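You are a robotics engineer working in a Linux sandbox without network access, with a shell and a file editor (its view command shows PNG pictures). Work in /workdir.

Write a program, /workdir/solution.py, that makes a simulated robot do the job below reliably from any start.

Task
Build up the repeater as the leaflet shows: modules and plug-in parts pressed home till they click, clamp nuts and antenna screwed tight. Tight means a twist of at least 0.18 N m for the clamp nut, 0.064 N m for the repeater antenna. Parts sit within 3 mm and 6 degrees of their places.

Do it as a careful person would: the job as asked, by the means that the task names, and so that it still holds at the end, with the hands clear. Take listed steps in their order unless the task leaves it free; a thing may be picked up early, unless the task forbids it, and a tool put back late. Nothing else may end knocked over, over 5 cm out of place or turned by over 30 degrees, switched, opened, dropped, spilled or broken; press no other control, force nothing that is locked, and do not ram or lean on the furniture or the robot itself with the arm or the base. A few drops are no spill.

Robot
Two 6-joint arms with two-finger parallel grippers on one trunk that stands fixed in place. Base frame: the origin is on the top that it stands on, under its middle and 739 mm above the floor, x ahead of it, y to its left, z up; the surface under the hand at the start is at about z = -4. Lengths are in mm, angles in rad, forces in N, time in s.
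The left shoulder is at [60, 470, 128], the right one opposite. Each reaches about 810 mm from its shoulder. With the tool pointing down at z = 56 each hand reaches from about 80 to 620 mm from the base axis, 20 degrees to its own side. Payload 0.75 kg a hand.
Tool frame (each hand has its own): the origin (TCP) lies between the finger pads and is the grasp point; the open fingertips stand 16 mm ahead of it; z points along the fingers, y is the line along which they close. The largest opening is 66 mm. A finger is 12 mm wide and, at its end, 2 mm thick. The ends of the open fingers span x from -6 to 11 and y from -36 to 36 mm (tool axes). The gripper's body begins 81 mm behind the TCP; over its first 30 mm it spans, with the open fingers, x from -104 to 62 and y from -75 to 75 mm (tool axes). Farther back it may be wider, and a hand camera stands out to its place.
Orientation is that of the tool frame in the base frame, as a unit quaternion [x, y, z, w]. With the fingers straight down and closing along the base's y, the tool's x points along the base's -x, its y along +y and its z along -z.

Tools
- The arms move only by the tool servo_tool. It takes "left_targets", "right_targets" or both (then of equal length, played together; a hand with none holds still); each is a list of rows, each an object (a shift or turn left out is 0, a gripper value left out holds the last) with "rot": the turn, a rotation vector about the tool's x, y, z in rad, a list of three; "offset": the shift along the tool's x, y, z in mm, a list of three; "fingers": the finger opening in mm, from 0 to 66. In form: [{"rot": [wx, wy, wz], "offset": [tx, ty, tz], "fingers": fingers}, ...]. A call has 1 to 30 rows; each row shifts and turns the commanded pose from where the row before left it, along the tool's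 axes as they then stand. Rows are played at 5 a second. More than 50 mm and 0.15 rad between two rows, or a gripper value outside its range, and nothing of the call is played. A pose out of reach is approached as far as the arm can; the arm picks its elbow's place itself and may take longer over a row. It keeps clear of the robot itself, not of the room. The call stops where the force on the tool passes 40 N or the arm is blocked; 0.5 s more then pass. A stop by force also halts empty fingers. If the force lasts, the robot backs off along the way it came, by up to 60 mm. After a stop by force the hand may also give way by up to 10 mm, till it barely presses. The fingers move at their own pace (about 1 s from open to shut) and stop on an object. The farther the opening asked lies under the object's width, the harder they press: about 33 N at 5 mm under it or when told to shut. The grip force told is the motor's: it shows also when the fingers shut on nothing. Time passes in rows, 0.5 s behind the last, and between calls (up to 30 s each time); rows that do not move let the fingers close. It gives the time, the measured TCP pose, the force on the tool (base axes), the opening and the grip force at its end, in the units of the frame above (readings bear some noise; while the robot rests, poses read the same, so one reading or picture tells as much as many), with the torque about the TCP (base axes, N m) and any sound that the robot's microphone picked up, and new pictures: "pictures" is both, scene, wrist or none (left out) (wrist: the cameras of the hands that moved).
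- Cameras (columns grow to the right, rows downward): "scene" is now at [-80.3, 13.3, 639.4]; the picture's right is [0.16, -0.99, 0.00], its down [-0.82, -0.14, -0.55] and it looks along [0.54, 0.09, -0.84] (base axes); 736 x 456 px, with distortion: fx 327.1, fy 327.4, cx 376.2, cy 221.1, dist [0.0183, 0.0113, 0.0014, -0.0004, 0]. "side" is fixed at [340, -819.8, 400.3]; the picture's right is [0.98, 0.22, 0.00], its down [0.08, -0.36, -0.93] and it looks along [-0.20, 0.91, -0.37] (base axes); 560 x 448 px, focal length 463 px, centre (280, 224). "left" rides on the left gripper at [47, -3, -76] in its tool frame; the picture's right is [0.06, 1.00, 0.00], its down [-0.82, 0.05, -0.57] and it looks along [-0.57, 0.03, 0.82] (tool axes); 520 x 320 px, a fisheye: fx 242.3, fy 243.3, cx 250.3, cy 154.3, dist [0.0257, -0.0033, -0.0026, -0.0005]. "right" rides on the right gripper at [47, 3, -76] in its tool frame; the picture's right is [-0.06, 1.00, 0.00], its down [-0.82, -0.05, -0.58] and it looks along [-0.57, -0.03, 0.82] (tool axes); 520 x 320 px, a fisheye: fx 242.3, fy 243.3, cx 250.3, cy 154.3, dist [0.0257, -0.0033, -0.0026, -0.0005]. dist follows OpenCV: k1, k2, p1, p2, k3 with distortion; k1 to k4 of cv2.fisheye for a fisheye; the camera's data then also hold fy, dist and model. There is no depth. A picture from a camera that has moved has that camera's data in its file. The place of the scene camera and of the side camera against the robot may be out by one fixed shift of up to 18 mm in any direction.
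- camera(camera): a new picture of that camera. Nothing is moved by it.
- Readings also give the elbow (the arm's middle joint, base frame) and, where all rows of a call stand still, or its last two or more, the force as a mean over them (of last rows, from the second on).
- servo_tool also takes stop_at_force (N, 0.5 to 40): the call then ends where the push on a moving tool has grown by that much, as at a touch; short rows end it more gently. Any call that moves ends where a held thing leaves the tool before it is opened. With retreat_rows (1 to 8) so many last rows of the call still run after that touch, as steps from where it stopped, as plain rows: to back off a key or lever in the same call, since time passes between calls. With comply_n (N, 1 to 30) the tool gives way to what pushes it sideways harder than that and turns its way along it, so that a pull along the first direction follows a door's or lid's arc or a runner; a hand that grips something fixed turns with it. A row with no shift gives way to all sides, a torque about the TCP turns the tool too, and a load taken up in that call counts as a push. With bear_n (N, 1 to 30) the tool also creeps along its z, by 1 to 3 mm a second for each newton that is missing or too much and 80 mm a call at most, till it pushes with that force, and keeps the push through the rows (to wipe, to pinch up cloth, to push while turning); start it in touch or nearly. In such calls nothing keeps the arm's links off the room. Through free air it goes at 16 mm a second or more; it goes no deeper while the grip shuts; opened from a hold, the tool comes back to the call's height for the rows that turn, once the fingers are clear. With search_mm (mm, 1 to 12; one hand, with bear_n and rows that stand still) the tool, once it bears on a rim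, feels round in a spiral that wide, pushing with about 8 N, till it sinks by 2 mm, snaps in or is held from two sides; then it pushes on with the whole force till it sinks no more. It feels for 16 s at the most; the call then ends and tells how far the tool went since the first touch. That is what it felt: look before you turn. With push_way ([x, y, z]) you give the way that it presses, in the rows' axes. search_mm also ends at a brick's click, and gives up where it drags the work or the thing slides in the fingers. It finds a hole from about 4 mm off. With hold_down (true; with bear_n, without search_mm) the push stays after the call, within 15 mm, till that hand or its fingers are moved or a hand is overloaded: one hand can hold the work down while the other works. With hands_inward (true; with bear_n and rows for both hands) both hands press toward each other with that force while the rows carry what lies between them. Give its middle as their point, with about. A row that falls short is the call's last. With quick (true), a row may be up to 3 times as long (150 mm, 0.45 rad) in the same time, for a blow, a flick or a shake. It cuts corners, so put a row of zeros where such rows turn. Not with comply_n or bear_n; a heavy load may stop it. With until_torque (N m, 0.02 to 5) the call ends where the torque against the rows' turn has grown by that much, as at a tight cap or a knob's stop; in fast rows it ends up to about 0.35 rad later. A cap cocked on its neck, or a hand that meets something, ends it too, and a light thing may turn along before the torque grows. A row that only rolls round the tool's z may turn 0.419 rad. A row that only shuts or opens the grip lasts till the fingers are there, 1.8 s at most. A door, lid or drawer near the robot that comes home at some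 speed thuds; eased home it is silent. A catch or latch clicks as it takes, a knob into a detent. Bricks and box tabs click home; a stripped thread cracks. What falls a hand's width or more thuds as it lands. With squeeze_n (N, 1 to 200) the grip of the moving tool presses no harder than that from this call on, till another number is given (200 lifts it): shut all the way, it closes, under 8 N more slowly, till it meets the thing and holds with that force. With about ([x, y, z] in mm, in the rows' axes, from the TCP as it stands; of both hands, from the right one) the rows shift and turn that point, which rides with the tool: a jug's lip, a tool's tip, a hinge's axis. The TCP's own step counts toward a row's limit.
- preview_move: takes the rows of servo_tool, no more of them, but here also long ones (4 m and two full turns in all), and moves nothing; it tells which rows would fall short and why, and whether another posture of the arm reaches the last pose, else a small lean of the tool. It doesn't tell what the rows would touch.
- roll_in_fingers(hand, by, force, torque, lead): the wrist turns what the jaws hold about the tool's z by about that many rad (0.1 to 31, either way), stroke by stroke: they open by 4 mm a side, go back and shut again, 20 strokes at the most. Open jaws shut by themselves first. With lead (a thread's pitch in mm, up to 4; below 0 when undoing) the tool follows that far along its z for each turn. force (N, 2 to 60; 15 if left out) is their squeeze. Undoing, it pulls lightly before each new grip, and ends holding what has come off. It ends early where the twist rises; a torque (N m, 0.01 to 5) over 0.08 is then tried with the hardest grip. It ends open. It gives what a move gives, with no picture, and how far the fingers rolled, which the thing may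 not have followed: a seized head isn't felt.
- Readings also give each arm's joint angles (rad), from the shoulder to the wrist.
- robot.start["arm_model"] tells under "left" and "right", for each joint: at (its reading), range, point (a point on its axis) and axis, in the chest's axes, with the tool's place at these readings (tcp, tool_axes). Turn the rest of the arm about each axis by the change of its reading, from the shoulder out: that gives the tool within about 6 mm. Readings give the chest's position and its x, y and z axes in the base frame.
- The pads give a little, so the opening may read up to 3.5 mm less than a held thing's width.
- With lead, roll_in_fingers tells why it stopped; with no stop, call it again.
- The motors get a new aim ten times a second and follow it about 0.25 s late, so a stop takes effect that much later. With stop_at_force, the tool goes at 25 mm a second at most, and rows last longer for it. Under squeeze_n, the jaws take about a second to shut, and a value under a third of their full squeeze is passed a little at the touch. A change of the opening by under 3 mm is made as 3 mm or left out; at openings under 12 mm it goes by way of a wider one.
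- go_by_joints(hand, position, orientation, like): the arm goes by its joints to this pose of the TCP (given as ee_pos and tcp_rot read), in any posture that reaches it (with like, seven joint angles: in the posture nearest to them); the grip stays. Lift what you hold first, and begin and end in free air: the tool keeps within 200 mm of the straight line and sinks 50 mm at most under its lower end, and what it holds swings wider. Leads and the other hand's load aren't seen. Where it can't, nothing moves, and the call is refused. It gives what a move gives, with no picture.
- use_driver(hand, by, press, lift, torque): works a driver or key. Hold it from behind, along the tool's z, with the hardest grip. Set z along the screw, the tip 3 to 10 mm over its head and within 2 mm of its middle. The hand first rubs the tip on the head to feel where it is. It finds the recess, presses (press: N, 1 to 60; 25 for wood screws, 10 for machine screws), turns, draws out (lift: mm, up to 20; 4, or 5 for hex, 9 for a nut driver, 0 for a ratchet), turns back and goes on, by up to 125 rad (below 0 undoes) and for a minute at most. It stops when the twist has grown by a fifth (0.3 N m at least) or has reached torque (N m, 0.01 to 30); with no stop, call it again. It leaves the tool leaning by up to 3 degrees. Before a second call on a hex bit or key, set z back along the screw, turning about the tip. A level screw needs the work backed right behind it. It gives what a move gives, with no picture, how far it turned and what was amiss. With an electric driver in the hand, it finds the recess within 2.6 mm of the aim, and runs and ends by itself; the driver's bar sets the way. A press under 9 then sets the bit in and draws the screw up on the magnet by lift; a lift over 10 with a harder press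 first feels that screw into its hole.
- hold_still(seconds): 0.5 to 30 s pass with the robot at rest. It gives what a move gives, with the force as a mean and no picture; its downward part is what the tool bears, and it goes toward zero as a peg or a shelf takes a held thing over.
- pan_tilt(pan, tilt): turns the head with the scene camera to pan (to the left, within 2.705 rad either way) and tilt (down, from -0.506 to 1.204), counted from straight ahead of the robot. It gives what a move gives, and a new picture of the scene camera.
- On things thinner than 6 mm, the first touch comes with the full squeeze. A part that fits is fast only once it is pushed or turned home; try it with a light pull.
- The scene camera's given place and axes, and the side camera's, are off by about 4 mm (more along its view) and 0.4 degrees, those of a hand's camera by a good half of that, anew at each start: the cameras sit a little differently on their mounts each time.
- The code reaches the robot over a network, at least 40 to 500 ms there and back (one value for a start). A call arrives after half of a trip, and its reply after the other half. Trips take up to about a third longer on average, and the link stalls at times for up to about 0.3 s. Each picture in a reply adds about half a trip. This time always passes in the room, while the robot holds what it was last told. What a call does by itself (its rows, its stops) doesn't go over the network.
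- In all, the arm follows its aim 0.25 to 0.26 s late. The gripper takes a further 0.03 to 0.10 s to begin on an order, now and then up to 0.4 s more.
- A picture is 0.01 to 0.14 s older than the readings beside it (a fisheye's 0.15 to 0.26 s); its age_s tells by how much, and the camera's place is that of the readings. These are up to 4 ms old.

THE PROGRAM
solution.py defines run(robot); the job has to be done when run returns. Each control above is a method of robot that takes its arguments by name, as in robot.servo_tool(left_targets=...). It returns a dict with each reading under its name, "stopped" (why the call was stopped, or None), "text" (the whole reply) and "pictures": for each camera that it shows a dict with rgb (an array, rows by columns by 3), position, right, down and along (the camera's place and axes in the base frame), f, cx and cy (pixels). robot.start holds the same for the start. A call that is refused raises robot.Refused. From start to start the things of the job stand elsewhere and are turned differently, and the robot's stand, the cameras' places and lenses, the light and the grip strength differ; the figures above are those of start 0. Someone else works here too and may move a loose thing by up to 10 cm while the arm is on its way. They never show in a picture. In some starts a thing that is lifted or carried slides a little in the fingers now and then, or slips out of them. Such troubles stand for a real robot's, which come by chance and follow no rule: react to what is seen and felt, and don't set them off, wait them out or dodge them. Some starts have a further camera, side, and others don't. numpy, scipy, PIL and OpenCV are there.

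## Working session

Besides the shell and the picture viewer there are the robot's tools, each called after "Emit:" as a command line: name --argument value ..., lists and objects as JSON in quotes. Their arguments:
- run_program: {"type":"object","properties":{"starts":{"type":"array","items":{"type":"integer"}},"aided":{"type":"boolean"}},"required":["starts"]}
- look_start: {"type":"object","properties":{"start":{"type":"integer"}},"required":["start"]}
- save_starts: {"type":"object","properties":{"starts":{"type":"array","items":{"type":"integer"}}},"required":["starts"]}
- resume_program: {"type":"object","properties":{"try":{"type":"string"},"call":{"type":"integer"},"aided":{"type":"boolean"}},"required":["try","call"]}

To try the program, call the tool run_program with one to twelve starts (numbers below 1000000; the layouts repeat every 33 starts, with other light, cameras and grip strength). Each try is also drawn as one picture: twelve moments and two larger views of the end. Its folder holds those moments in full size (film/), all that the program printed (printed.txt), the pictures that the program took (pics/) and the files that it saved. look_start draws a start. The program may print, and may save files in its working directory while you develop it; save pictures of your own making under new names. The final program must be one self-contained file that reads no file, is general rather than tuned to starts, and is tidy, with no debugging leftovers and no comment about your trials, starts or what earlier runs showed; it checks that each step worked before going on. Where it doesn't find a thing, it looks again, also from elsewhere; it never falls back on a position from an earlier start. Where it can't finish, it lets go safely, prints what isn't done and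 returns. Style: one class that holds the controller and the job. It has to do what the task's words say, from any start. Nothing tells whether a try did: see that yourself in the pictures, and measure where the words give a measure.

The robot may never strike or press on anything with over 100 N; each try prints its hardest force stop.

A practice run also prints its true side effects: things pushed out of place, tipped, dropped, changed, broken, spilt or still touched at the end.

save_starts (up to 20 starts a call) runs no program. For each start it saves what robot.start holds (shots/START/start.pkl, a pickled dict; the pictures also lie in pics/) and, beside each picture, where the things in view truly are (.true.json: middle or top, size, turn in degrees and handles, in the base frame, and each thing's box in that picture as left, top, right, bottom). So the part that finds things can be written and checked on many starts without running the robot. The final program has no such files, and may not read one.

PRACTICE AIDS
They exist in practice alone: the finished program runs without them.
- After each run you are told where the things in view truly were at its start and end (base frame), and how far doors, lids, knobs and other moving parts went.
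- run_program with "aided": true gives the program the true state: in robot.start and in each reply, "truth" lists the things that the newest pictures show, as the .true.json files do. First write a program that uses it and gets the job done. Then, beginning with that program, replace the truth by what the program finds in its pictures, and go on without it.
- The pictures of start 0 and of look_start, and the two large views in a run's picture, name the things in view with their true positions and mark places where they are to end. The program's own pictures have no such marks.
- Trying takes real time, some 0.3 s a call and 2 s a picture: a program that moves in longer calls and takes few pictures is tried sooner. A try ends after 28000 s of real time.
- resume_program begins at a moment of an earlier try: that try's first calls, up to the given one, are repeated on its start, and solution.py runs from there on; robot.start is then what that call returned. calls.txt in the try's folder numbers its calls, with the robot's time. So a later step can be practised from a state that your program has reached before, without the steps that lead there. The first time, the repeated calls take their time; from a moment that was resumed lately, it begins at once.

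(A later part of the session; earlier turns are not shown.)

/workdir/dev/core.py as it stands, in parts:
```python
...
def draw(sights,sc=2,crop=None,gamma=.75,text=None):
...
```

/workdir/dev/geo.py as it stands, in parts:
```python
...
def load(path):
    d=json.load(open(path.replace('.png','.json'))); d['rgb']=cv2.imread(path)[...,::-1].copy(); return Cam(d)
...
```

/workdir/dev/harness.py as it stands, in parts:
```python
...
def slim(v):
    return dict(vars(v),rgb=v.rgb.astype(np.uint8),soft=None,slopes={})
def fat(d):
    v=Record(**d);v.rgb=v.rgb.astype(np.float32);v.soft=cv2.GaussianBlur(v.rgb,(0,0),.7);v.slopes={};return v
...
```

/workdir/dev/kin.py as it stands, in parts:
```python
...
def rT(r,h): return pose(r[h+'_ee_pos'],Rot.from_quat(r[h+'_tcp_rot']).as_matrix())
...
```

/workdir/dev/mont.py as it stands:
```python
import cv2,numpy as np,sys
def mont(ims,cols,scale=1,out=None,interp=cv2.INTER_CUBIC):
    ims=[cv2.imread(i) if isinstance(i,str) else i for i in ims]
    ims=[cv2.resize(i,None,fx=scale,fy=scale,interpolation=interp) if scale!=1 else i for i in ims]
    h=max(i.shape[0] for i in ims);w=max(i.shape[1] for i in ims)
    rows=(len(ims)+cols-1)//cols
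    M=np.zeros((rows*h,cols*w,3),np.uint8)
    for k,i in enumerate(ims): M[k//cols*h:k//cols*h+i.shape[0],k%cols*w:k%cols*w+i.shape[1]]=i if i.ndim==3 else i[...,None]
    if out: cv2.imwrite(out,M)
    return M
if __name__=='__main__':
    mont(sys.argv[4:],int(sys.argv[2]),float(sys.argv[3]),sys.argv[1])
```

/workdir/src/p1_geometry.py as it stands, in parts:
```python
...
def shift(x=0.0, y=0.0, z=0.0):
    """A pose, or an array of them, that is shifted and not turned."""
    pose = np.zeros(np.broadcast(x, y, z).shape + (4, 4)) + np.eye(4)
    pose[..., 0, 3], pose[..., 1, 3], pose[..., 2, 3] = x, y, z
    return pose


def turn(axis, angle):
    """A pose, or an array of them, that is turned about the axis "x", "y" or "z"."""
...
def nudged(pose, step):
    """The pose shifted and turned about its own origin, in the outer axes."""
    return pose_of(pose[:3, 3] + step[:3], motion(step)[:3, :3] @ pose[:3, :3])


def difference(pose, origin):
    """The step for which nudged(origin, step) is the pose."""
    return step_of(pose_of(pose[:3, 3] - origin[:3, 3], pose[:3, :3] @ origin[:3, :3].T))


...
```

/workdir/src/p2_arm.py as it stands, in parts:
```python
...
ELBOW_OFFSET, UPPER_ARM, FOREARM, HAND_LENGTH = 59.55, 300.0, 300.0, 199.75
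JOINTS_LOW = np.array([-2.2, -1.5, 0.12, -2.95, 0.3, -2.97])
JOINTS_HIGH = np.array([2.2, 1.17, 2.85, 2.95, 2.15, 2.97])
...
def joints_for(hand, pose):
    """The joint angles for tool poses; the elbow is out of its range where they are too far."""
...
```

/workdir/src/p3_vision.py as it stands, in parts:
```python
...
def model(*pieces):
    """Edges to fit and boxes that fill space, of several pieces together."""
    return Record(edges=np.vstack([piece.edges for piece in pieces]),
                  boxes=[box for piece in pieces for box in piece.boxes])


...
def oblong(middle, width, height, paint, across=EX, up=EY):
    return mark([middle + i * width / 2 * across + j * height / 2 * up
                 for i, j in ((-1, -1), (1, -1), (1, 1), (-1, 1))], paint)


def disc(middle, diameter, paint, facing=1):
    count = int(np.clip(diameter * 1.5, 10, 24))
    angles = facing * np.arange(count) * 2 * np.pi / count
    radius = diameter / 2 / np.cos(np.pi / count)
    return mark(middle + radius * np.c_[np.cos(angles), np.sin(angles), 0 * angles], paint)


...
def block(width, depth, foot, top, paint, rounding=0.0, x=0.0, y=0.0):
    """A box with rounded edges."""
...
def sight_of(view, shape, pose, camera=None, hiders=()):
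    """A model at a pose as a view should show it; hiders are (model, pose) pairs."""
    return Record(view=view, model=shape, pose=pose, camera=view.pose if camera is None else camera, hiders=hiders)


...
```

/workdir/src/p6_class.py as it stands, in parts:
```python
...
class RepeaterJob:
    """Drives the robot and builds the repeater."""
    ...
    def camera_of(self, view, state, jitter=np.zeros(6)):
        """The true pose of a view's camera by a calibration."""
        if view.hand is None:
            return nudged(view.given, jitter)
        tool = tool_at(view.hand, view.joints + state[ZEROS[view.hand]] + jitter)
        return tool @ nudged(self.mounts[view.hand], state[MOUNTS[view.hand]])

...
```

Emit:
run_program --starts '[9,0,8,3]' --aided true

```text
start 9: the program ran to its end; ended at 405 s after 117 calls; force stops 0; side effects: none; picture: runs/007_start9/film.png
truly, at the start (base frame, mm): clamp bar middle [239.0, 106.0, 10.0], turned -94.0 degrees; power module middle [251.0, 333.0, 9.0], turned 61.0 degrees; receiver module middle [437.0, 247.0, 23.0], turned -98.0 degrees; control module middle [272.0, 496.0, 9.0], turned 28.0 degrees; transmitter module middle [474.0, 384.0, 9.0], turned 51.0 degrees; orange link plug middle [109.0, -328.0, -1.0], turned 127.0 degrees; white link plug middle [126.0, -117.0, -1.0], turned -65.0 degrees; black link plug middle [202.0, -104.0, -1.0], turned 68.0 degrees; purple channel crystal middle [213.0, -285.0, -2.0], turned 68.0 degrees; teal channel crystal middle [255.0, -409.0, -2.0], turned -47.0 degrees; pink channel crystal middle [539.0, -450.0, -2.0], turned -39.0 degrees; brown channel crystal middle [657.0, -238.0, -2.0], turned 51.0 degrees; blade fuse middle [573.0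, -390.0, -3.0], turned -155.0 degrees; blade fuse middle [44.0, -97.0, -3.0], turned 174.0 degrees; plan key middle [281.0, -346.0, 24.0], turned -93.0 degrees; squelch knob middle [213.0, -236.0, 2.0], turned 55.0 degrees
truly, at the end (base frame, mm): clamp bar middle [239.0, 106.0, 10.0], turned -94.0 degrees; power module middle [251.0, 333.0, 9.0], turned 61.0 degrees; receiver module middle [437.0, 247.0, 23.0], turned -98.0 degrees; control module middle [272.0, 496.0, 9.0], turned 28.0 degrees; transmitter module middle [474.0, 384.0, 9.0], turned 51.0 degrees; orange link plug middle [109.0, -328.0, -1.0], turned 127.0 degrees; white link plug middle [126.0, -117.0, -1.0], turned -65.0 degrees; black link plug middle [202.0, -104.0, -1.0], turned 68.0 degrees; purple channel crystal middle [213.0, -285.0, -2.0], turned 68.0 degrees; teal channel crystal middle [255.0, -409.0, -2.0], turned -47.0 degrees; pink channel crystal middle [539.0, -450.0, -2.0], turned -39.0 degrees; brown channel crystal middle [657.0, -238.0, -2.0], turned 51.0 degrees; blade fuse middle [573.0, -390.0, -3.0], turned -155.0 degrees; blade fuse middle [44.0, -97.0, -3.0], turned 174.0 degrees; plan key middle [281.0, -346.0, 24.0], turned -93.0 degrees; squelch knob middle [213.0, -236.0, 2.0], turned 55.0 degrees
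[ 1.55 -4.4  -0.29  5.64 -4.89  0.39]
[1.57 0.78 0.78 0.66] down [ 0.78 -1.12  0.5 ] [-0.09  4.45 -7.76  2.89  2.26 -0.  ]
    [ 1.12  3.38 -0.75 11.08 -4.31 -3.75] [ 1.  1. -1. -1.  1.  1.] [ 1.72 -5.22  1.93  6.97 -5.64 -3.24]
    [ 1.85  0.27 -0.04  0.7   4.08 -3.05] [-1.   -1.    0.75 -1.    1.    1.  ] [ 1.04 -7.25  2.38  0.33 -3.05 -0.99]
    [ 1.95  1.52 -1.63 -1.34  0.86  0.89] [-1.   -0.27  0.04 -0.7  -1.    1.  ] [-0.07 -7.42  2.41 -0.09 -5.5   0.85]
    [ 1.95  1.57 -1.74 -1.33  0.96 -1.11] [-1.   -1.    1.    1.   -0.86 -0.89] [-1.24 -8.33  3.39  0.71 -6.02  0.31]
[3.38 1.39 0.85 0.85] down [-0.07 -1.17 -1.39] [-3.1   4.38 -3.12  4.86 -1.65  0.68]
    [-4.16  2.92  1.4   0.04 -4.03 -0.46] [-1. -1.  1.  1. -1. -1.] [-2.41 -9.27  4.43  1.5  -6.59  0.98]
    [-0.98 -0.5   0.05 -6.22 -2.14  4.2 ] [ 1.   -1.   -1.   -0.04  1.    0.46] [  0.09 -11.02   3.59   1.48  -4.17   1.25]
    [ 0.12 -2.39  2.83  1.33 -0.57 -4.62] [ 0.98  0.5  -0.05  1.    1.   -1.  ] [  0.68 -10.72   3.56   5.21  -2.89  -1.27]
    [ 0.54 -2.75  1.65  0.66  0.07 -2.95] [-0.12  1.   -1.   -1.    0.57  1.  ] [ 0.6  -9.29  1.86  4.41 -2.55  1.5 ]
[3.24 1.5  0.73 1.11] down [0.29 0.1  2.57] [ 0.03 -4.12 -0.84  1.67  1.32  3.86]
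    [ -0.16 -23.38  46.06   6.81 -27.98   0.56] [ 1.  1. -1. -1.  1.  1.] [ 0.28 -7.64  0.87  4.01 -2.59  3.28]
    [ -0.44 -23.56  89.12   0.92 -45.69  -1.22] [ 0.16  1.   -1.   -1.    1.   -0.56] [  0.38   6.39 -26.77  -0.07  14.19   2.94]
    [ 0.31 14.93 -2.97 -0.74 15.94  0.09] [ 0.44  1.   -1.   -0.92  1.    1.  ] [  0.64  20.53 -30.    -0.62  30.     3.67]
    [ 0.35 -0.51 11.   -1.01  4.05 -2.23] [-0.31 -1.    1.    0.74 -1.   -0.09] [  0.46  11.57 -28.22  -0.18  20.43   3.62]
[ 7.04 16.46 14.41 10.69] down [-2.99  5.27 -3.53] [-0.61  4.28 -2.97  1.63  4.91  7.47]
    [  3.    16.92 -34.27  -4.77  20.52  12.84] [-1. -1.  1.  1. -1. -1.] [  0.24  11.88 -30.     0.43  18.     4.96]
    [ -0.99   8.61 -16.84  -2.33  15.91  -2.65] [-1. -1.  1.  1. -1. -1.] [-1.56  1.73 -9.44  3.29  5.69 -2.74]
    [-1.03  1.09 -4.31 -3.02 -0.39  3.89] [ 0.99 -1.    1.    1.   -1.    1.  ] [-0.96 -3.43  0.67  4.68 -3.85 -1.15]
    [ 0.24  0.36  0.95  2.51 -0.78  1.97] [ 1.   -1.    1.    1.    0.39 -1.  ] [-0.34 -4.09  3.25  6.49 -3.62 -3.49]
[6.84 2.6  1.58 0.34] down [ 0.53 -0.22  1.1 ] [ 0.29 -2.57  2.34  6.86 -4.09 -2.5 ]
right [-13.63   0.01   3.37  12.45  41.32 -35.74] [1.86 3.34 4.73 1.95 3.43 3.31] [362.4   34.82  -9.4   -1.62   9.92   5.97  -0.01]
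45 views 405.2

start 0: the program ran to its end; ended at 435 s after 119 calls; force stops 0; side effects: none; picture: runs/007_start0/film.png
truly, at the start (base frame, mm): clamp bar middle [161.0, 145.0, 13.0], turned -85.0 degrees; power module middle [397.0, 431.0, 12.0], turned -105.0 degrees; receiver module middle [53.0, 224.0, 12.0], turned -87.0 degrees; control module middle [349.0, 658.0, 12.0], turned -66.0 degrees; transmitter module middle [250.0, 441.0, 12.0], turned 163.0 degrees; orange link plug middle [68.0, -215.0, 2.0], turned -21.0 degrees; white link plug middle [44.0, 114.0, 2.0], turned 87.0 degrees; black link plug middle [518.0, -197.0, 2.0], turned -178.0 degrees; purple channel crystal middle [196.0, -341.0, 1.0], turned 0.0 degrees; teal channel crystal middle [156.0, -282.0, 1.0], turned 41.0 degrees; pink channel crystal middle [445.0, -99.0, 1.0], turned 82.0 degrees; brown channel crystal middle [174.0, -83.0, 1.0], turned 15.0 degrees; blade fuse middle [404.0, 89.0, 0.0], turned 170.0 degrees; blade fuse middle [280.0, -305.0, 0.0], turned -114.0 degrees; plan key middle [222.0, -251.0, 27.0], turned -89.0 degrees; squelch knob middle [161.0, -22.0, 5.0], turned -41.0 degrees
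truly, at the end (base frame, mm): clamp bar middle [161.0, 145.0, 13.0], turned -85.0 degrees; power module middle [397.0, 431.0, 12.0], turned -105.0 degrees; receiver module middle [53.0, 224.0, 12.0], turned -87.0 degrees; control module middle [349.0, 658.0, 12.0], turned -66.0 degrees; transmitter module middle [250.0, 441.0, 12.0], turned 163.0 degrees; orange link plug middle [68.0, -215.0, 2.0], turned -21.0 degrees; white link plug middle [44.0, 114.0, 2.0], turned 87.0 degrees; black link plug middle [518.0, -197.0, 2.0], turned -178.0 degrees; purple channel crystal middle [196.0, -341.0, 1.0], turned 0.0 degrees; teal channel crystal middle [156.0, -282.0, 1.0], turned 41.0 degrees; pink channel crystal middle [445.0, -99.0, 1.0], turned 82.0 degrees; brown channel crystal middle [174.0, -83.0, 1.0], turned 15.0 degrees; blade fuse middle [404.0, 89.0, 0.0], turned 170.0 degrees; blade fuse middle [280.0, -305.0, 0.0], turned -114.0 degrees; plan key middle [222.0, -251.0, 27.0], turned -89.0 degrees; squelch knob middle [161.0, -22.0, 5.0], turned -41.0 degrees
]
    [ 0.94 -0.25  1.31 -0.07 -3.07  2.35] [ 0.31  0.42 -1.    0.7   0.21 -1.  ] [ 5.53 -4.4   0.64  4.17 -3.54  2.4 ]
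[2.19 2.11 0.45 0.45] down [0.13 0.16 2.62] [ 0.65 -5.79 -1.18 -1.49  1.04  5.95]
    [ 1.9  -5.63  6.07  2.45 -3.25 -2.41] [ 1. -1. -1. -1.  1.  1.] [ 4.96 -4.25 -0.15  4.21 -1.7   0.99]
    [ 0.74 -5.24  4.51  2.46 -2.09 -1.62] [-1.  1. -1. -1.  1.  1.] [ 3.82 -0.87 -3.79  2.74  0.25  2.44]
    [ 1.48  2.57 -3.81  0.3   6.78  3.44] [-0.74  1.   -1.   -1.    1.    1.  ] [ 3.38  2.27 -6.5   1.26  1.51  3.41]
    [ 0.56  1.87 -3.04 -0.42 -2.25  2.9 ] [-1.  -1.   1.  -0.3 -1.  -1. ] [ 2.49  0.73 -4.21  1.08 -2.56  1.34]
[1.71 1.41 0.71 1.31] down [ 0.29 -0.07  0.29] [-0.79  1.37 -2.88  2.72  2.98 -8.56]
    [-1.15 -2.99  0.22 -5.17 -4.1  -1.55] [-1. -1.  1.  1. -1. -1.] [ 2.15 -0.39 -2.38  1.33 -1.21 -0.39]
    [ 0.01 -2.83 -0.38 -6.17 -0.49  5.94] [ 1.    1.   -0.22  1.    1.    1.  ] [ 2.84  1.4  -2.52  4.43  1.25  0.54]
    [ -0.02   3.18  -1.75   3.9    3.72 -10.33] [-0.01  1.    0.38  1.    0.49 -1.  ] [ 2.83  3.1  -2.29  8.13  1.54 -3.03]
    [-1.76  0.15  0.48  0.98  3.11  0.31] [ 0.02 -1.    1.   -1.   -1.    1.  ] [ 2.85  1.19 -1.24  5.8  -0.69  3.17]
[1.39 0.86 0.69 0.52] down [-0.2  -0.9   0.41] [-1.48  1.13 -2.26  1.3   0.51 -1.26]
    [ 1.48 -3.31 11.55  2.84 -7.89  4.55] [ 1.  1. -1. -1.  1.  1.] [ 3.9   1.1  -1.53  5.21 -2.56  2.99]
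    [ 0.54  2.76 -2.04  3.12  3.86 -6.84] [-1.  1. -1. -1.  1. -1.] [ 3.01  3.08 -8.46  3.5   2.18  0.26]
    [ 0.63  4.38 -2.38  0.32  1.81 -2.18] [-0.54 -1.    1.   -1.   -1.    1.  ] [ 2.69  1.43 -7.23  1.63 -0.13  4.36]
    [-1.17  3.75 -1.41  1.2  -1.26 -2.06] [-0.63 -1.    1.   -0.32 -1.    1.  ] [ 2.31 -1.2  -5.81  1.44 -1.22  5.66]
[2.67 1.08 1.33 1.45] down [-0.77 -0.33  2.19] [-1.09 -4.37 -0.83 -1.8   1.07  3.18]
    [ -3.47 -14.57  -4.32  -6.06   4.81   6.31] [-1. -1.  1.  1. -1. -1.] [ 3.01 -3.45 -4.96  0.72 -0.46  6.9 ]
    [-3.19  0.75 -0.82  2.4   0.41 -2.69] [ 1.  1.  1.  1. -1. -1.] [ 5.1   5.29 -2.37  4.35 -3.35  3.11]
    [-1.72 -2.08 -0.75 -3.25  2.25  3.76] [ 1.   -0.75  0.82 -1.   -0.41  1.  ] [ 7.01  4.84 -1.87  2.91 -3.59  4.72]
    [-1.    1.37  0.86  3.11 -0.   -4.08] [ 1.    1.    0.75  1.   -1.   -1.  ] [ 8.04  6.09 -1.43  4.86 -4.94  2.47]
[5.05 1.05 0.87 0.3 ] down [ 0.6  -0.12 -0.74] [ 4.18  2.58 -2.04 -4.14 -2.75  5.88]
right [  8.49   2.32 -12.51  13.69   2.62  20.15] [1.73 2.59 3.75 2.02 2.56 3.03] [281.67 142.6   -4.89  -1.55  -0.26   0.34  -0.  ]
47 views 434.8

start 8: the program ran to its end; ended at 388 s after 111 calls; force stops 0; side effects: none; picture: runs/007_start8/film.png
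truly, at the start (base frame, mm): clamp bar middle [220.0, 192.0, 12.0], turned -89.0 degrees; power module middle [405.0, 482.0, 25.0], turned -81.0 degrees; receiver module middle [76.0, 301.0, 11.0], turned 79.0 degrees; control module middle [277.0, 615.0, 11.0], turned -53.0 degrees; transmitter module middle [389.0, 355.0, 11.0], turned 99.0 degrees; orange link plug middle [572.0, -132.0, 1.0], turned 126.0 degrees; white link plug middle [448.0, -324.0, 1.0], turned 179.0 degrees; black link plug middle [109.0, -135.0, 1.0], turned -135.0 degrees; purple channel crystal middle [188.0, -240.0, 0.0], turned 149.0 degrees; teal channel crystal middle [98.0, 50.0, 0.0], turned 1.0 degrees; pink channel crystal middle [212.0, -78.0, 0.0], turned -114.0 degrees; brown channel crystal middle [136.0, -292.0, 0.0], turned -43.0 degrees; blade fuse middle [176.0, 24.0, -1.0], turned 6.0 degrees; blade fuse middle [450.0, 11.0, -1.0], turned 129.0 degrees; plan key middle [295.0, -271.0, 26.0], turned -86.0 degrees; squelch knob middle [238.0, -33.0, 4.0], turned -174.0 degrees
truly, at the end (base frame, mm): clamp bar middle [219.0, 192.0, 12.0], turned -88.0 degrees; power module middle [405.0, 482.0, 25.0], turned -81.0 degrees; receiver module middle [76.0, 301.0, 11.0], turned 79.0 degrees; control module middle [277.0, 615.0, 11.0], turned -53.0 degrees; transmitter module middle [389.0, 355.0, 11.0], turned 99.0 degrees; orange link plug middle [572.0, -132.0, 1.0], turned 126.0 degrees; white link plug middle [448.0, -324.0, 1.0], turned 179.0 degrees; black link plug middle [109.0, -135.0, 1.0], turned -135.0 degrees; purple channel crystal middle [188.0, -240.0, 0.0], turned 149.0 degrees; teal channel crystal middle [98.0, 50.0, 0.0], turned 1.0 degrees;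 pink channel crystal middle [212.0, -78.0, 0.0], turned -114.0 degrees; brown channel crystal middle [136.0, -292.0, 0.0], turned -43.0 degrees; blade fuse middle [176.0, 24.0, -1.0], turned 6.0 degrees; blade fuse middle [450.0, 11.0, -1.0], turned 129.0 degrees; plan key middle [295.0, -271.0, 26.0], turned -86.0 degrees; squelch knob middle [238.0, -33.0, 4.0], turned -174.0 degrees
.39 -1.81 -2.04  3.26] [-0.7  -1.    1.    1.   -1.    0.79] [ 1.63 -8.41 -1.05  1.7   2.43  2.19]
[2.14 1.2  1.1  0.56] down [1.04 0.7  1.12] [  0.44  -2.26   3.26   8.33  -0.43 -12.64]
    [ 0.94  0.71  0.23  6.17 -0.28 -5.42] [ 1. -1. -1. -1.  1.  1.] [ 1.23 -8.62 -0.21  2.79  3.65  0.23]
    [ 1.23  1.28 -0.64 -1.35  0.01  4.33] [-0.94 -0.71 -0.23 -1.    0.28  1.  ] [ 0.67 -9.05 -0.35 -0.91  3.82  3.49]
    [ 0.12  1.37 -0.79  1.53  0.62  2.66] [-1.   -1.    0.64  1.   -0.01 -1.  ] [-0.08 -9.82  0.04 -0.11  3.81  0.89]
    [ 0.02 -3.43  5.54  0.95 -5.35  2.66] [-0.12 -1.    0.79 -1.   -0.62 -1.  ] [ -0.15 -10.64   0.51  -1.02   3.44  -0.71]
[1.68 0.51 0.52 0.44] down [-0.84  0.59  2.3 ] [ 0.24 -5.4   0.34 -2.35  4.05 -2.44]
    [ 0.36 -1.7  -3.55 -6.11  1.53 -0.  ] [-1. -1.  1.  1. -1. -1.] [ -0.15 -10.64   0.51  -1.02   3.44  -0.71]
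    [ 1.53 -4.25  3.96 -0.94 -7.39 -2.81] [-0.36  1.    1.    1.   -1.    0.  ] [-0.36 -9.62  2.64  2.64  2.53 -0.71]
    [ 1.53 -4.25  3.96 -0.94 -7.39 -2.81] [-0.36  1.    1.    1.   -1.    0.  ] [-0.36 -9.62  2.64  2.64  2.53 -0.71]
    [ 1.53 -4.25  3.96 -0.94 -7.39 -2.81] [-0.36  1.    1.    1.   -1.    0.  ] [-0.36 -9.62  2.64  2.64  2.53 -0.71]
[1.17 0.26 0.26 0.26] down [ 0.43 -0.73  0.97] [ 0.81 -2.52  0.68  2.21 -5.5  -3.86]
    [-1.03 -0.72  1.34  6.75 -1.3   5.19] [ 1.  1. -1. -1.  1.  1.] [-0.36 -9.62  2.64  2.64  2.53 -0.71]
    [ 1.28  0.08 -0.38 -1.21  1.98  4.3 ] [ 1.    0.72 -1.   -1.    1.   -1.  ] [ 0.26 -9.19  1.84 -1.41  3.31 -3.82]
    [-0.31  0.29  5.08  3.09 -8.45 -1.74] [-1.   -0.08  0.38  1.   -1.   -1.  ] [-0.51 -9.23  2.06 -0.68  2.12 -6.4 ]
    [-0.37  0.25  1.99 -0.07  1.17 -1.47] [ 0.31 -0.29 -1.   -1.    1.    1.  ] [-0.33 -9.41 -0.99 -2.53  7.19 -5.35]
[0.84 0.5  1.81 1.  ] down [-0.39 -0.57 -0.16] [-0.72 -0.99  2.16 -1.39 -3.95 -1.67]
    [  1.21  -7.57   4.07   4.18  -3.45 -16.29] [-1. -1.  1.  1. -1. -1.] [-0.11 -9.55 -2.18 -2.49  6.49 -4.47]
    [ -2.87  -1.2    3.09   3.    -1.81 -12.38] [-1.  1. -1. -1.  1.  1.] [-0.83 -5.01 -4.62 -5.    8.55  5.3 ]
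    [ 3.87  1.6  -3.29 -8.6  -1.17 11.78] [ 1.  1. -1. -1.  1.  1.] [ 0.89 -4.29 -6.48 -6.8   9.64 12.73]
    [-0.9  -4.38 -1.84  1.98  2.15 -5.08] [-1. -1.  1.  1.  1. -1.] [-1.43 -5.25 -4.5  -1.64 10.34  5.66]
[1.9  0.85 0.67 2.36] down [1.02 0.93 0.14] [ 0.61  2.58 -0.54  5.86  5.67 -3.43]
right [  4.66  -6.96  -0.08  49.81 -29.82   1.54] [1.64 2.47 3.67 1.98 2.71 2.89] [335.99 126.    -4.31  -1.5   -0.58   0.55   0.  ]
45 views 387.8

start 3: the program ran to its end; ended at 407 s after 120 calls; force stops 0; side effects: none; picture: runs/007_start3/film.png
truly, at the start (base frame, mm): clamp bar middle [198.0, 48.0, 8.0], turned -99.0 degrees; power module middle [450.0, 425.0, 7.0], turned 76.0 degrees; receiver module middle [242.0, 276.0, 7.0], turned -147.0 degrees; control module middle [264.0, 432.0, 7.0], turned -109.0 degrees; transmitter module middle [425.0, 286.0, 7.0], turned -59.0 degrees; orange link plug middle [321.0, -224.0, 14.0], turned -87.0 degrees; white link plug middle [185.0, -259.0, -3.0], turned 29.0 degrees; black link plug middle [192.0, -139.0, -3.0], turned -176.0 degrees; purple channel crystal middle [631.0, -196.0, -3.0], turned -91.0 degrees; teal channel crystal middle [251.0, -247.0, -3.0], turned 151.0 degrees; pink channel crystal middle [283.0, -388.0, -3.0], turned 138.0 degrees; brown channel crystal middle [550.0, -189.0, -3.0], turned 159.0 degrees; blade fuse middle [252.0, -317.0, -4.0], turned 91.0 degrees; blade fuse middle [500.0, -52.0, -4.0], turned 175.0 degrees; plan key middle [328.0, -343.0, 22.0], turned -87.0 degrees; squelch knob middle [463.0, -384.0, 0.0], turned -60.0 degrees
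truly, at the end (base frame, mm): clamp bar middle [198.0, 48.0, 8.0], turned -99.0 degrees; power module middle [450.0, 425.0, 7.0], turned 76.0 degrees; receiver module middle [242.0, 276.0, 7.0], turned -147.0 degrees; control module middle [264.0, 432.0, 7.0], turned -109.0 degrees; transmitter module middle [425.0, 286.0, 7.0], turned -59.0 degrees; orange link plug middle [321.0, -224.0, 14.0], turned -87.0 degrees; white link plug middle [185.0, -259.0, -3.0], turned 29.0 degrees; black link plug middle [192.0, -139.0, -3.0], turned -176.0 degrees; purple channel crystal middle [631.0, -196.0, -3.0], turned -91.0 degrees; teal channel crystal middle [204.0, -200.0, -3.0], turned 149.0 degrees; pink channel crystal middle [283.0, -388.0, -3.0], turned 138.0 degrees; brown channel crystal middle [550.0, -189.0, -3.0], turned 159.0 degrees; blade fuse middle [252.0, -317.0, -4.0], turned 91.0 degrees; blade fuse middle [500.0, -52.0, -4.0], turned 175.0 degrees; plan key middle [328.0, -343.0, 22.0], turned -87.0 degrees; squelch knob middle [463.0, -384.0, 0.0], turned -60.0 degrees
28  -4.09]
[0.5  0.53 1.45 1.46] down [ 0.47 -0.46  0.8 ] [ 0.37 -2.07  2.15  2.59 -5.19 -3.66]
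    [ 2.    1.19 -0.62  6.48  3.   -5.19] [ 1.  1. -1. -1.  1.  1.] [ -0.59 -12.28  13.31   9.54  -7.07  -6.6 ]
    [-1.18  0.39 -0.83  5.38  2.33 -2.38] [-1.   -1.    0.62 -1.   -1.    1.  ] [ -1.79 -13.    13.68   5.65  -8.87  -3.49]
    [-2.03  1.87 -3.59 -0.17  2.52 -1.25] [ 1.   -0.39  0.83 -1.   -1.    1.  ] [ -1.08 -13.23  14.18   2.43 -10.27  -2.06]
    [ 2.76  2.04 -3.74 -0.94 -1.73  3.63] [ 1.   -1.    1.    0.17 -1.    1.  ] [  0.13 -14.36  16.34   2.53 -11.78  -1.31]
[2.43 0.55 1.12 1.67] down [1.29 0.08 1.7 ] [ 0.92  1.82 -8.85  3.17  5.59 -5.72]
    [  1.74  -5.32   6.15 -11.79  -8.08   5.28] [-1. -1.  1.  1. -1. -1.] [ -1.52 -15.58  18.58   3.1  -10.74  -3.48]
    [-0.19 -4.01  5.31  5.52 -6.52 -6.2 ] [-1.  1. -1.  1.  1. -1.] [ -2.57 -12.39  14.89  10.17  -5.9   -6.65]
    [ 0.35 -1.94  2.99 -4.43  3.07  6.97] [ 0.19  1.   -1.   -1.    1.    1.  ] [-2.46 -9.98 11.71  6.86 -1.98 -2.94]
    [-0.29 -2.2   2.    0.05  2.06  0.1 ] [-0.35  1.   -1.    1.   -1.   -1.  ] [-2.67 -8.82  9.91  9.52 -3.83 -7.12]
[1.58 0.98 1.67 0.97] down [ 0.15 -1.37  2.17] [-0.47  0.45 -8.29 -2.36  3.25  4.93]
    [  0.37 -21.72  51.97   7.74 -26.52  -4.57] [ 1.  1. -1. -1.  1.  1.] [-2.49 -7.5   8.72  9.48 -5.06 -7.18]
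    [ -0.55 -19.44  75.26   5.08 -41.08  -1.63] [-0.37  1.   -1.   -1.    1.    1.  ] [ -2.72   5.53 -22.46   4.84  10.85  -4.44]
    [-0.3  -2.38 43.6  -1.96 -6.15  1.65] [ 0.55  1.   -1.   -1.    1.    1.  ] [ -2.38  17.19 -30.     1.79  30.    -3.46]
    [ -0.47 -17.53  72.4    1.82 -21.95  -2.83] [ 0.3  1.  -1.   1.   1.  -1. ] [ -2.21  18.62 -30.     2.97  30.    -4.46]
[ 5.04 11.78 13.58 13.2 ] down [ -1.54   3.06 -21.61] [ -0.24  -8.51  91.85   2.21 -38.71   0.67]
    [  3.13  34.58 -39.42  -7.56  28.6    8.12] [-1. -1.  1.  1. -1. -1.] [ -1.92  29.14 -30.     1.88  30.    -2.76]
    [ -0.76  16.52 -21.26  -2.57  18.71   1.82] [-1. -1.  1.  1. -1. -1.] [-3.8   8.39 -6.35  6.41 12.84 -7.63]
    [-0.98  6.49 -6.25 -1.57  4.02 -0.09] [ 0.76 -1.    1.    1.   -1.   -1.  ] [-3.35 -1.52  6.41  7.95  1.61 -8.72]
    [ 1.25  1.35 -1.82  0.41  3.07  0.89] [ 0.98 -1.    1.    1.   -1.    0.09] [-2.76 -5.41 10.15  8.9  -0.8  -8.66]
[6.42 2.72 1.44 0.85] down [-0.12 -0.42  0.16] [ 1.2  -1.42 -0.54 -4.68 -3.52  0.34]
right [ 19.82   2.65 -11.45 -11.42  -1.25  42.35] [1.61 2.72 3.79 1.59 2.92 3.07] [372.35  52.79  -8.25  -1.51  -0.15   0.34  -0.  ]
46 views 406.6
```

```bash
cd /workdir && sed -i 's/\[-2.2, -1.5, 0.12,/[-2.2, -1.5, 0.42,/' src/p2_arm.py && cd dev && python - <<'EOF'
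from core import *
import kin,itertools
L=pickle.load(open('../runs/004_start1/log.pkl','rb'))
print([(k,len(list(g))) for k,g in itertools.groupby(e['tag'] for e in L)])
np.set_printoptions(precision=1)
for e in L[:52]:
    h='left';T=kin.rT(e,h);c=e['cmd'][h]
    print(e['tag'],c[:3,3],difference(T,c)*[1,1,1,1e3,1e3,1e3],(joints_for(h,T)-joints_for(h,c))*1e3)
EOF
```

```text
[('go', 2), ('j0', 21), ('j1', 21), ('j2', 21), ('j3', 21), ('j4', 21), ('j5', 21)]
go [327.8 303.5 247.2] [-0.2  0.1  0.   0.   0.   0. ] [-0.1 -0.7  0.8 -0.  -0.  -0.1]
go [280. 150. 200.] [-0.7  1.1 -2.8  5.9  7.7  8.1] [ 0.9  4.4  1.6 -5.5  5.  -3.8]
j0 [281.3 150.9 200. ] [-1.6  0.2 -2.8  6.4  7.1  2.2] [-2.1  4.4  1.8 -5.   3.6 -1.4]
j0 [282.6 151.8 200. ] [-2.  -0.4 -3.3  5.1  5.2 -4.3] [-3.8  3.1  5.8 -3.  -2.6 -0.3]
j0 [283.8 152.7 200. ] [-1.6 -0.2 -3.9  7.7  7.2 -3.3] [-2.3  5.   4.8 -4.5 -1.3  1.6]
j0 [285.1 153.6 200. ] [-1.4 -0.2 -3.9  6.   7.2 -1.6] [-1.5  5.   4.9 -4.6 -2.2 -0.2]
j0 [286.4 154.5 200. ] [-1.5 -0.2 -3.8  7.8  7.8 -5. ] [-1.4  4.7  4.7 -5.3 -2.1  4.4]
j0 [287.6 155.4 200. ] [-1.8 -0.1 -3.9  8.5  9.7 -4.6] [-1.6  4.8  4.2 -7.3 -0.5  5.2]
j0 [287.6 155.4 200. ] [-1.8 -0.1 -3.9  8.5  9.7 -4.6] [-1.6  4.8  4.2 -7.3 -0.5  5.2]
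j0 [286.4 154.5 200. ] [-0.7  0.8 -3.9  8.5  9.7 -0.6] [ 2.1  4.6  4.3 -7.3 -0.4  5. ]
j0 [285.1 153.6 200. ] [ 0.6  2.1 -3.9  7.4  9.7  7.2] [ 6.3  4.1  4.9 -7.1  0.6  1.2]
j0 [283.8 152.7 200. ] [ 1.5  2.4 -4.5 10.5  9.7  8. ] [ 8.4  6.4  4.4 -6.4  1.   2.9]
j0 [282.6 151.8 200. ] [ 0.9  2.6 -4.7 11.7  9.7  8.2] [ 7.   6.   5.5 -6.   2.2  1.6]
j0 [281.3 150.9 200. ] [ 0.5  2.  -4.6  9.1  9.6  7.2] [ 5.7  5.7  5.5 -6.4  0.5  0.2]
j0 [280. 150. 200.] [ 0.5  2.1 -4.4 10.9  7.7  5.5] [ 4.7  5.4  5.9 -4.2  1.1  1. ]
j0 [278.7 149.1 200. ] [ 0.7  1.9 -4.7  9.6  7.7  7. ] [ 5.   6.3  5.9 -4.2 -0.  -1.2]
j0 [277.4 148.3 200. ] [ 0.4  1.4 -4.7  8.3  7.7  8.5] [ 3.8  7.1  4.9 -4.2  0.5 -4.1]
j0 [276.1 147.4 200. ] [ 0.1  2.  -5.1 10.7  9.6  4.8] [ 4.3  5.4  7.5 -6.1 -0.4  0.8]
j0 [274.9 146.5 200. ] [ 0.1  1.8 -4.9  9.4  9.5  6.3] [ 4.4  5.9  6.2 -6.3 -0.  -0.6]
j0 [273.6 145.7 200. ] [-0.2  2.1 -4.9 12.5  9.5  7.1] [ 3.3  6.4  5.7 -5.8  3.6 -0.5]
j0 [272.3 144.8 200. ] [-0.2  1.9 -4.3 10.4  5.1  4.2] [ 1.7  4.3  7.8 -1.5  0.7 -2.2]
j0 [272.3 144.8 200. ] [-0.4  1.9 -4.5 12.3  5.1  4.8] [ 0.7  5.4  7.1 -1.1  2.7 -2.8]
j0 [280. 150. 200.] [-1.3 -0.  -5.  11.9  7.1 -4.7] [-1.7  7.4  5.9 -3.4 -1.8  3.3]
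j1 [280.1 149.7 198.5] [-1.3  0.4 -3.5  8.1  5.9 -4.7] [-1.3  3.2  6.1 -3.4 -2.   3.6]
j1 [280.2 149.5 197. ] [-1.4  0.4 -2.   4.3  4.6 -4.7] [-1.5 -0.2  5.4 -3.4 -1.8  3.5]
j1 [280.3 149.2 195.5] [-1.6  0.6 -4.1  7.6  7.7 -0.4] [-1.4  4.1  6.4 -4.9 -0.8 -0.4]
j1 [280.4 149.  194. ] [-1.8  0.9 -3.6  6.3  6.5 -1.7] [-1.8  1.3  8.5 -3.9 -2.  -0.3]
j1 [280.4 148.7 192.5] [-1.7  0.4 -2.6  2.5  5.2 -1.7] [-2.3  0.2  6.8 -3.6 -2.7 -1.4]
j1 [280.5 148.5 191. ] [-1.5  0.6 -3.5  8.9  5.8 -0.7] [-2.2  4.1  5.2 -3.   1.3 -0.1]
j1 [280.5 148.5 191. ] [-1.5  0.6 -3.5  8.9  5.8 -0.7] [-2.2  4.1  5.2 -3.   1.3 -0.1]
j1 [280.4 148.7 192.5] [-1.6  0.4 -5.2 13.3  9.  -2.6] [-1.8  7.9  5.4 -5.1  0.7  2.9]
j1 [280.4 149.  194. ] [-1.6  0.2 -6.8 17.  10.3 -2.6] [-1.7 11.7  6.  -5.   0.4  2.7]
j1 [280.3 149.2 195.5] [-1.5  0.1 -8.3 21.4 11.6 -4.5] [-1.5 15.   6.8 -5.  -0.4  4.8]
j1 [280.2 149.5 197. ] [-1.3 -0.2 -9.9 25.2 12.8 -4.5] [-1.3 19.2  6.9 -5.  -0.8  4.8]
j1 [280.1 149.7 198.5] [ -1.2  -0.3 -10.6  24.6  14.1  -3.8] [-0.6 20.3  7.5 -6.  -2.5  3.9]
j1 [280. 150. 200.] [ -1.2  -0.5 -10.9  25.9  13.4  -2.5] [-1.4 21.9  6.9 -4.8 -1.2  1.9]
j1 [279.9 150.3 201.5] [ -1.2  -0.3 -11.8  29.7  14.7  -2.5] [-1.2 23.8  7.3 -5.2  0.1  3.1]
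j1 [279.8 150.6 203. ] [ -1.   -0.3 -10.7  25.2  14.1  -2.9] [-0.2 20.5  7.5 -5.9 -1.9  3.6]
j1 [279.7 150.8 204.5] [ -1.2  -0.1 -11.6  28.4  15.3  -1. ] [-0.7 22.9  7.4 -6.1  0.4  2.3]
j1 [279.6 151.1 206. ] [ -0.9  -0.2 -12.   28.4  14.7  -2.2] [-0.2 23.1  8.7 -5.3 -1.9  2.6]
j1 [279.5 151.4 207.5] [ -1.   -0.3 -12.5  28.4  15.9  -3.4] [ 0.2 23.2  9.7 -6.5 -3.5  3.7]
j1 [279.4 151.7 208.9] [ -1.   -0.6 -12.9  29.1  15.3  -0.2] [-0.9 25.8  8.7 -5.  -1.9 -0.8]
j1 [279.4 151.7 208.9] [ -1.   -0.6 -12.8  29.1  15.3  -0.2] [-0.9 25.7  8.4 -5.1 -1.7 -0.6]
j1 [280. 150. 200.] [-1.8  1.  -4.4  8.8 11.5 -1.5] [ 0.   3.3  6.8 -9.  -0.3  4. ]
j2 [279.7 150.9 198.7] [-1.5  0.1 -3.2  5.  10.3 -1.4] [ 0.   3.4  3.1 -9.  -0.6  3.8]
j2 [279.4 151.8 197.4] [-1.1  0.6 -3.3  7.   4.6  0.3] [-1.5  3.4  5.6 -1.9 -0.  -1.7]
j2 [279.1 152.6 196.1] [-0.9  0.5 -3.3  6.3  3.9 -2.9] [-1.   2.7  6.7 -1.5 -3.1  0.6]
j2 [278.8 153.5 194.8] [-0.9  0.3 -3.2  6.3  4.5 -1.7] [-1.   3.7  4.9 -2.2 -1.7  0.3]
j2 [278.5 154.4 193.5] [-1.1 -0.5 -2.7  5.   7.1 -3. ] [-0.8  4.7  1.1 -5.8 -0.9  3.7]
j2 [278.2 155.3 192.2] [-0.7 -0.2 -3.   5.6  7.8 -3.7] [ 0.9  4.6  2.1 -6.4 -2.4  5.8]
j2 [278.2 155.3 192.2] [-0.8  0.1 -3.5  5.6  7.8 -3.7] [ 0.9  4.   4.5 -6.  -3.9  4.7]
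j2 [278.5 154.4 193.5] [-1.2  1.  -4.8  9.4  9.  -3.7] [ 0.6  3.9  8.6 -6.  -3.7  4.5]
```

```bash
cd /workdir/dev && cat > dims.py <<'EOF'
from harness import *
from ba import ba,memo
def P(**k): return list(k),np.array(list(k.values()),float)
NM,PM=P(w=32,d=120,foot=1,top=60,rnd=.5,lw=72,lh=32,lz=28,ly=0,hx=9,hy=-48,hd=6.6,s1=-15,s2=15,cw=14.2,cd=7.1,fw=22.2,fd=5,kw=14,kd=6,v1=34,v2=39,vw=24,vd=1.6,ew=24,eh=12,ez=45,sd=5,sh=10,sy=15,ky=-15)
@memo
def module(p,c):
    w,d,foot,top,rnd,lw,lh,lz,ly,hx,hy,hd,s1,s2,cw,cd,fw,fd,kw,kd,v1,v2,vw,vd,ew,eh,ez,sd,sh,sy,ky=p
    S=[block(w,d,foot,top,c,rnd)]+[oblong(at(s*w/2,ly,lz),lw,lh,'light',s*EY,EZ) for s in (-1,1)]+[disc(at(s*hx,hy,top),hd,'dark') for s in (-1,1)]
    S+=[oblong(at(0,(v1+v2)/2,top),vw,v2-v1+vd,'dark'),oblong(at(0,-d/2,ez),ew,eh,'light',EX,EZ)]
    if c=='green':S+=[oblong(at(0,ky,top),kw,kd,'dark'),rod(sd,top,top+sh,'light',0,sy)]
    else:S+=[oblong(at(0,y,top),*((fw,fd) if c=='red' else (cw,cd)),'dark') for y in (s1,s2)]
    return model(*S)
NL,PL=P(w=44,d=12,h=18,rnd=2,px=17,pd=5,pl=12)
@memo
def link(p,c):
    w,d,h,rnd,px,pd,pl=p
    return model(block(w,d,0,h,c,rnd),*[rod(pd,-pl,0,'gold',s*px) for s in (-1,1)])
NX,PX=P(w=19,d=10,h=24,rnd=2.5,fw=20,fd=11,fh=2,bw=13,bd=6,bl=8,br=1.5)
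@memo
def crystal(p,c):
    w,d,h,rnd,fw,fd,fh,bw,bd,bl,br=p
    return model(block(w,d,fh-rnd,h,c,rnd),block(fw,fd,0,fh,'light'),block(bw,bd,-bl,br,'gold',br))
NF,PF=P(w=26,d=9,h=18,rnd=1,bw=21,bd=4,bl=10,br=1)
@memo
def fuse(p,c):
    w,d,h,rnd,bw,bd,bl,br=p
    return model(block(w,d,0,h,c,rnd),block(bw,bd,-bl,br,'light',br))
KIND={'power module':(module,'red'),'receiver module':(module,'blue'),'control module':(module,'green'),'transmitter module':(module,'yellow'),'orange link plug':(link,'orange'),'teal channel crystal':(crystal,'teal'),'blade fuse':(fuse,'beige')}
PAR={module:(NM,PM),link:(NL,PL),crystal:(NX,PX),fuse:(NF,PF)}
MID={module:30,link:3,crystal:8,fuse:4}
if __name__=='__main__':
  G=[]
  for s in (9,0,8,3):
    st,db,mo,V,tr=pickle.load(open(f'../runs/007_start{s}/views.pkl','rb'))
    j=RepeaterJob(Record(start=None));j.state,j.doubt,j.mounts=st,db,mo
    for n,(f,c) in KIND.items():
        vs=[fat(v) for t,v in V if t==n];t=[t for t in tr if t['name']==n][0]
        if len(vs)<2:continue
        for v in vs:v.pose=j.camera_of(v,st)
        m=f(PAR[f][1],c);H=[]
        rests=[np.eye(4)] if t['tilt']<10 else [turn('y',a*np.pi/2) for a in (-1,1)] if f is module else [turn('x',np.pi/2)]
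        for R in rests:
            for k in range(4):
                T=shift(*t['centre'])@turn('z',(t['yaw']+90*k)*DEG)@R@shift(z=-MID[f])
                r=fit(lambda x:[sight_of(v,m,nudged(T,x)) for v in vs],[3,3,1.5,.01,.01,.05],1);H.append((r.share,nudged(T,r.x),r.x))
        H.sort(key=lambda a:-a[0]);print(s,n,len(vs),np.array([h[0] for h in H[:4]]),H[0][2]*U)
        if H[0][0]>.45:G.append((s,n,[slim(v) for v in vs],H[0][1]))
  pickle.dump(G,open('/tmp/G.pkl','wb'))
EOF
python dims.py
```

```text
9 power module 3 [0.5  0.49 0.48 0.46] [-4.28 -4.1  -0.51  0.84 -0.81  0.88]
9 receiver module 4 [0.63 0.54 0.06 0.05] [-3.96 -4.83 -1.48 -0.02 -0.02 -0.25]
9 control module 4 [0.47 0.44 0.43 0.42] [ 1.42 -1.94 -0.69  0.31 -0.22 -0.15]
9 transmitter module 4 [0.51 0.49 0.45 0.45] [-3.34 -5.26 -1.35  0.44 -0.11  0.8 ]
9 orange link plug 3 [0.66 0.48 0.1  0.07] [-7.96 -1.49 -0.19  0.1   0.47 -0.62]
9 teal channel crystal 3 [0.61 0.18 0.13 0.12] [-8.44 -2.53  0.23  0.26 -0.55 -1.07]
9 blade fuse 3 [0.62 0.29 0.25 0.22] [-7.84 -4.12 -0.82 -0.51  0.12  1.18]
0 power module 4 [0.58 0.53 0.45 0.44] [-3.21  2.55 -0.65 -1.13 -0.34  0.47]
0 receiver module 4 [0.55 0.51 0.44 0.44] [-3.27  1.45 -0.54 -0.79  0.18 -0.43]
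0 control module 4 [0.48 0.48 0.39 0.38] [-1.33 -0.87 -1.15 -0.99  0.16  0.37]
0 transmitter module 4 [0.55 0.52 0.51 0.48] [-2.09  1.28 -1.14 -0.3  -0.24  0.24]
0 orange link plug 3 [0.59 0.17 0.13 0.12] [-0.66  0.56  0.02  0.06 -0.05  1.1 ]
0 teal channel crystal 3 [0.6  0.25 0.23 0.21] [ 0.52  0.79  1.34 -0.08 -0.    0.34]
0 blade fuse 3 [0.58 0.35 0.34 0.33] [-4.66  4.84  0.16 -0.33  0.14  1.18]
8 power module 4 [0.6  0.56 0.11 0.09] [-6.96  5.09  1.58  0.62 -0.69  1.46]
8 receiver module 4 [0.52 0.48 0.47 0.43] [-4.51 -0.87 -0.95  0.3   0.51  1.58]
8 control module 3 [0.51 0.49 0.38 0.37] [-5.92 -0.08  1.28  0.77 -1.53  1.37]
8 transmitter module 4 [0.52 0.47 0.46 0.44] [-5.12  4.4   0.92  0.38 -0.03  1.68]
8 orange link plug 3 [0.4  0.11 0.11 0.1 ] [ 1.38  9.35  2.25 -0.15 -0.16  0.48]
8 teal channel crystal 3 [0.59 0.34 0.23 0.2 ] [-1.13  1.36  2.94 -0.03  0.21  0.24]
8 blade fuse 3 [0.55 0.34 0.33 0.25] [-0.23  3.3   2.78 -0.15 -0.05  0.67]
3 power module 4 [0.54 0.51 0.5  0.49] [-7.31  3.27 -0.4  -0.04 -0.32  0.08]
3 receiver module 4 [0.51 0.48 0.47 0.47] [-4.57  1.64  1.15 -1.43  0.08  1.51]
3 control module 4 [0.49 0.44 0.43 0.43] [-7.15 -1.41  0.93 -1.06 -0.18  1.81]
3 transmitter module 4 [0.51 0.51 0.46 0.46] [-5.55  5.    0.43 -0.85 -0.45  0.39]
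3 orange link plug 3 [0.67 0.67 0.01 0.01] [ 0.03  3.48  0.29 -0.1   0.12  0.12]
3 teal channel crystal 3 [0. 0. 0. 0.] [0. 0. 0. 0. 0. 0.]
3 blade fuse 3 [0.53 0.34 0.34 0.3 ] [1.2  2.61 0.59 0.05 0.18 0.07]
```

```bash
cd /workdir/dev && cat > dims2.py <<'EOF'
from dims import *
import sys
G=pickle.load(open('/tmp/G.pkl','rb'));ims=[]
for f in [globals()[a] for a in sys.argv[1:]]:
    g=[(KIND[n][1],[fat(v) for v in vs],T) for s,n,vs,T in G if KIND[n][0] is f];N,p=PAR[f]
    def S(i,p,x):
        c,vs,T=g[i]
        return [sight_of(v,f(p,c),nudged(T,x),nudged(v.pose,np.r_[x[6+3*k:9+3*k],0,0,0])) for k,v in enumerate(vs)]
    X=[np.zeros(6+3*len(a[1])) for a in g]
    if f is not module or len(sys.argv)==2 and os.environ.get('BA'):
        p,sd,X,sh=ba(range(len(g)),p,2.,X,lambda i:[3,3,3,.05,.05,.05]+[.5]*3*len(g[i][1]),S,[6,4,3,2.5])
        print(f.__name__,','.join(f'{n}={v:.2f}' for n,v in zip(N,p)),np.concatenate([x[6:] for x in X]).std())
    for i in range(4 if f is module else 2):
        for s in S(i,p,X[i])[:4 if f is module else 2]: ims.append(draw([s],2.2 if f is module else 4,390))
mont(ims,4,1,'../v/a.png')
EOF
python dims2.py link crystal fuse; cp ../v/a.png ../v/b.png; python dims2.py module
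```

```text
6 [0.59 0.68 0.68] 0.93
4 [0.76 0.86 0.88] 0.41
3 [0.77 0.88 0.89] 0.29
2.5 [0.77 0.87 0.88] 0.25
g w=43.24,d=11.42,h=19.56,rnd=2.34,px=16.93,pd=4.43,pl=9.27 0.16244302509182745
6 [0.6  0.63 0.63] 0.93
4 [0.78 0.78 0.79] 0.52
3 [0.77 0.82 0.82] 0.34
2.5 [0.77 0.81 0.84] 0.3
g w=18.76,d=9.18,h=22.50,rnd=0.58,fw=19.73,fd=11.31,fh=1.88,bw=11.98,bd=5.31,bl=8.27,br=0.68 0.20447724599356368
6 [0.52 0.55 0.62] 1.15
4 [0.75 0.75 0.8 ] 0.61
3 [0.77 0.78 0.81] 0.33
2.5 [0.75 0.78 0.8 ] 0.25
g w=25.65,d=8.84,h=19.78,rnd=0.95,bw=20.35,bd=3.68,bl=8.01,br=1.70 0.3112388132488119
```

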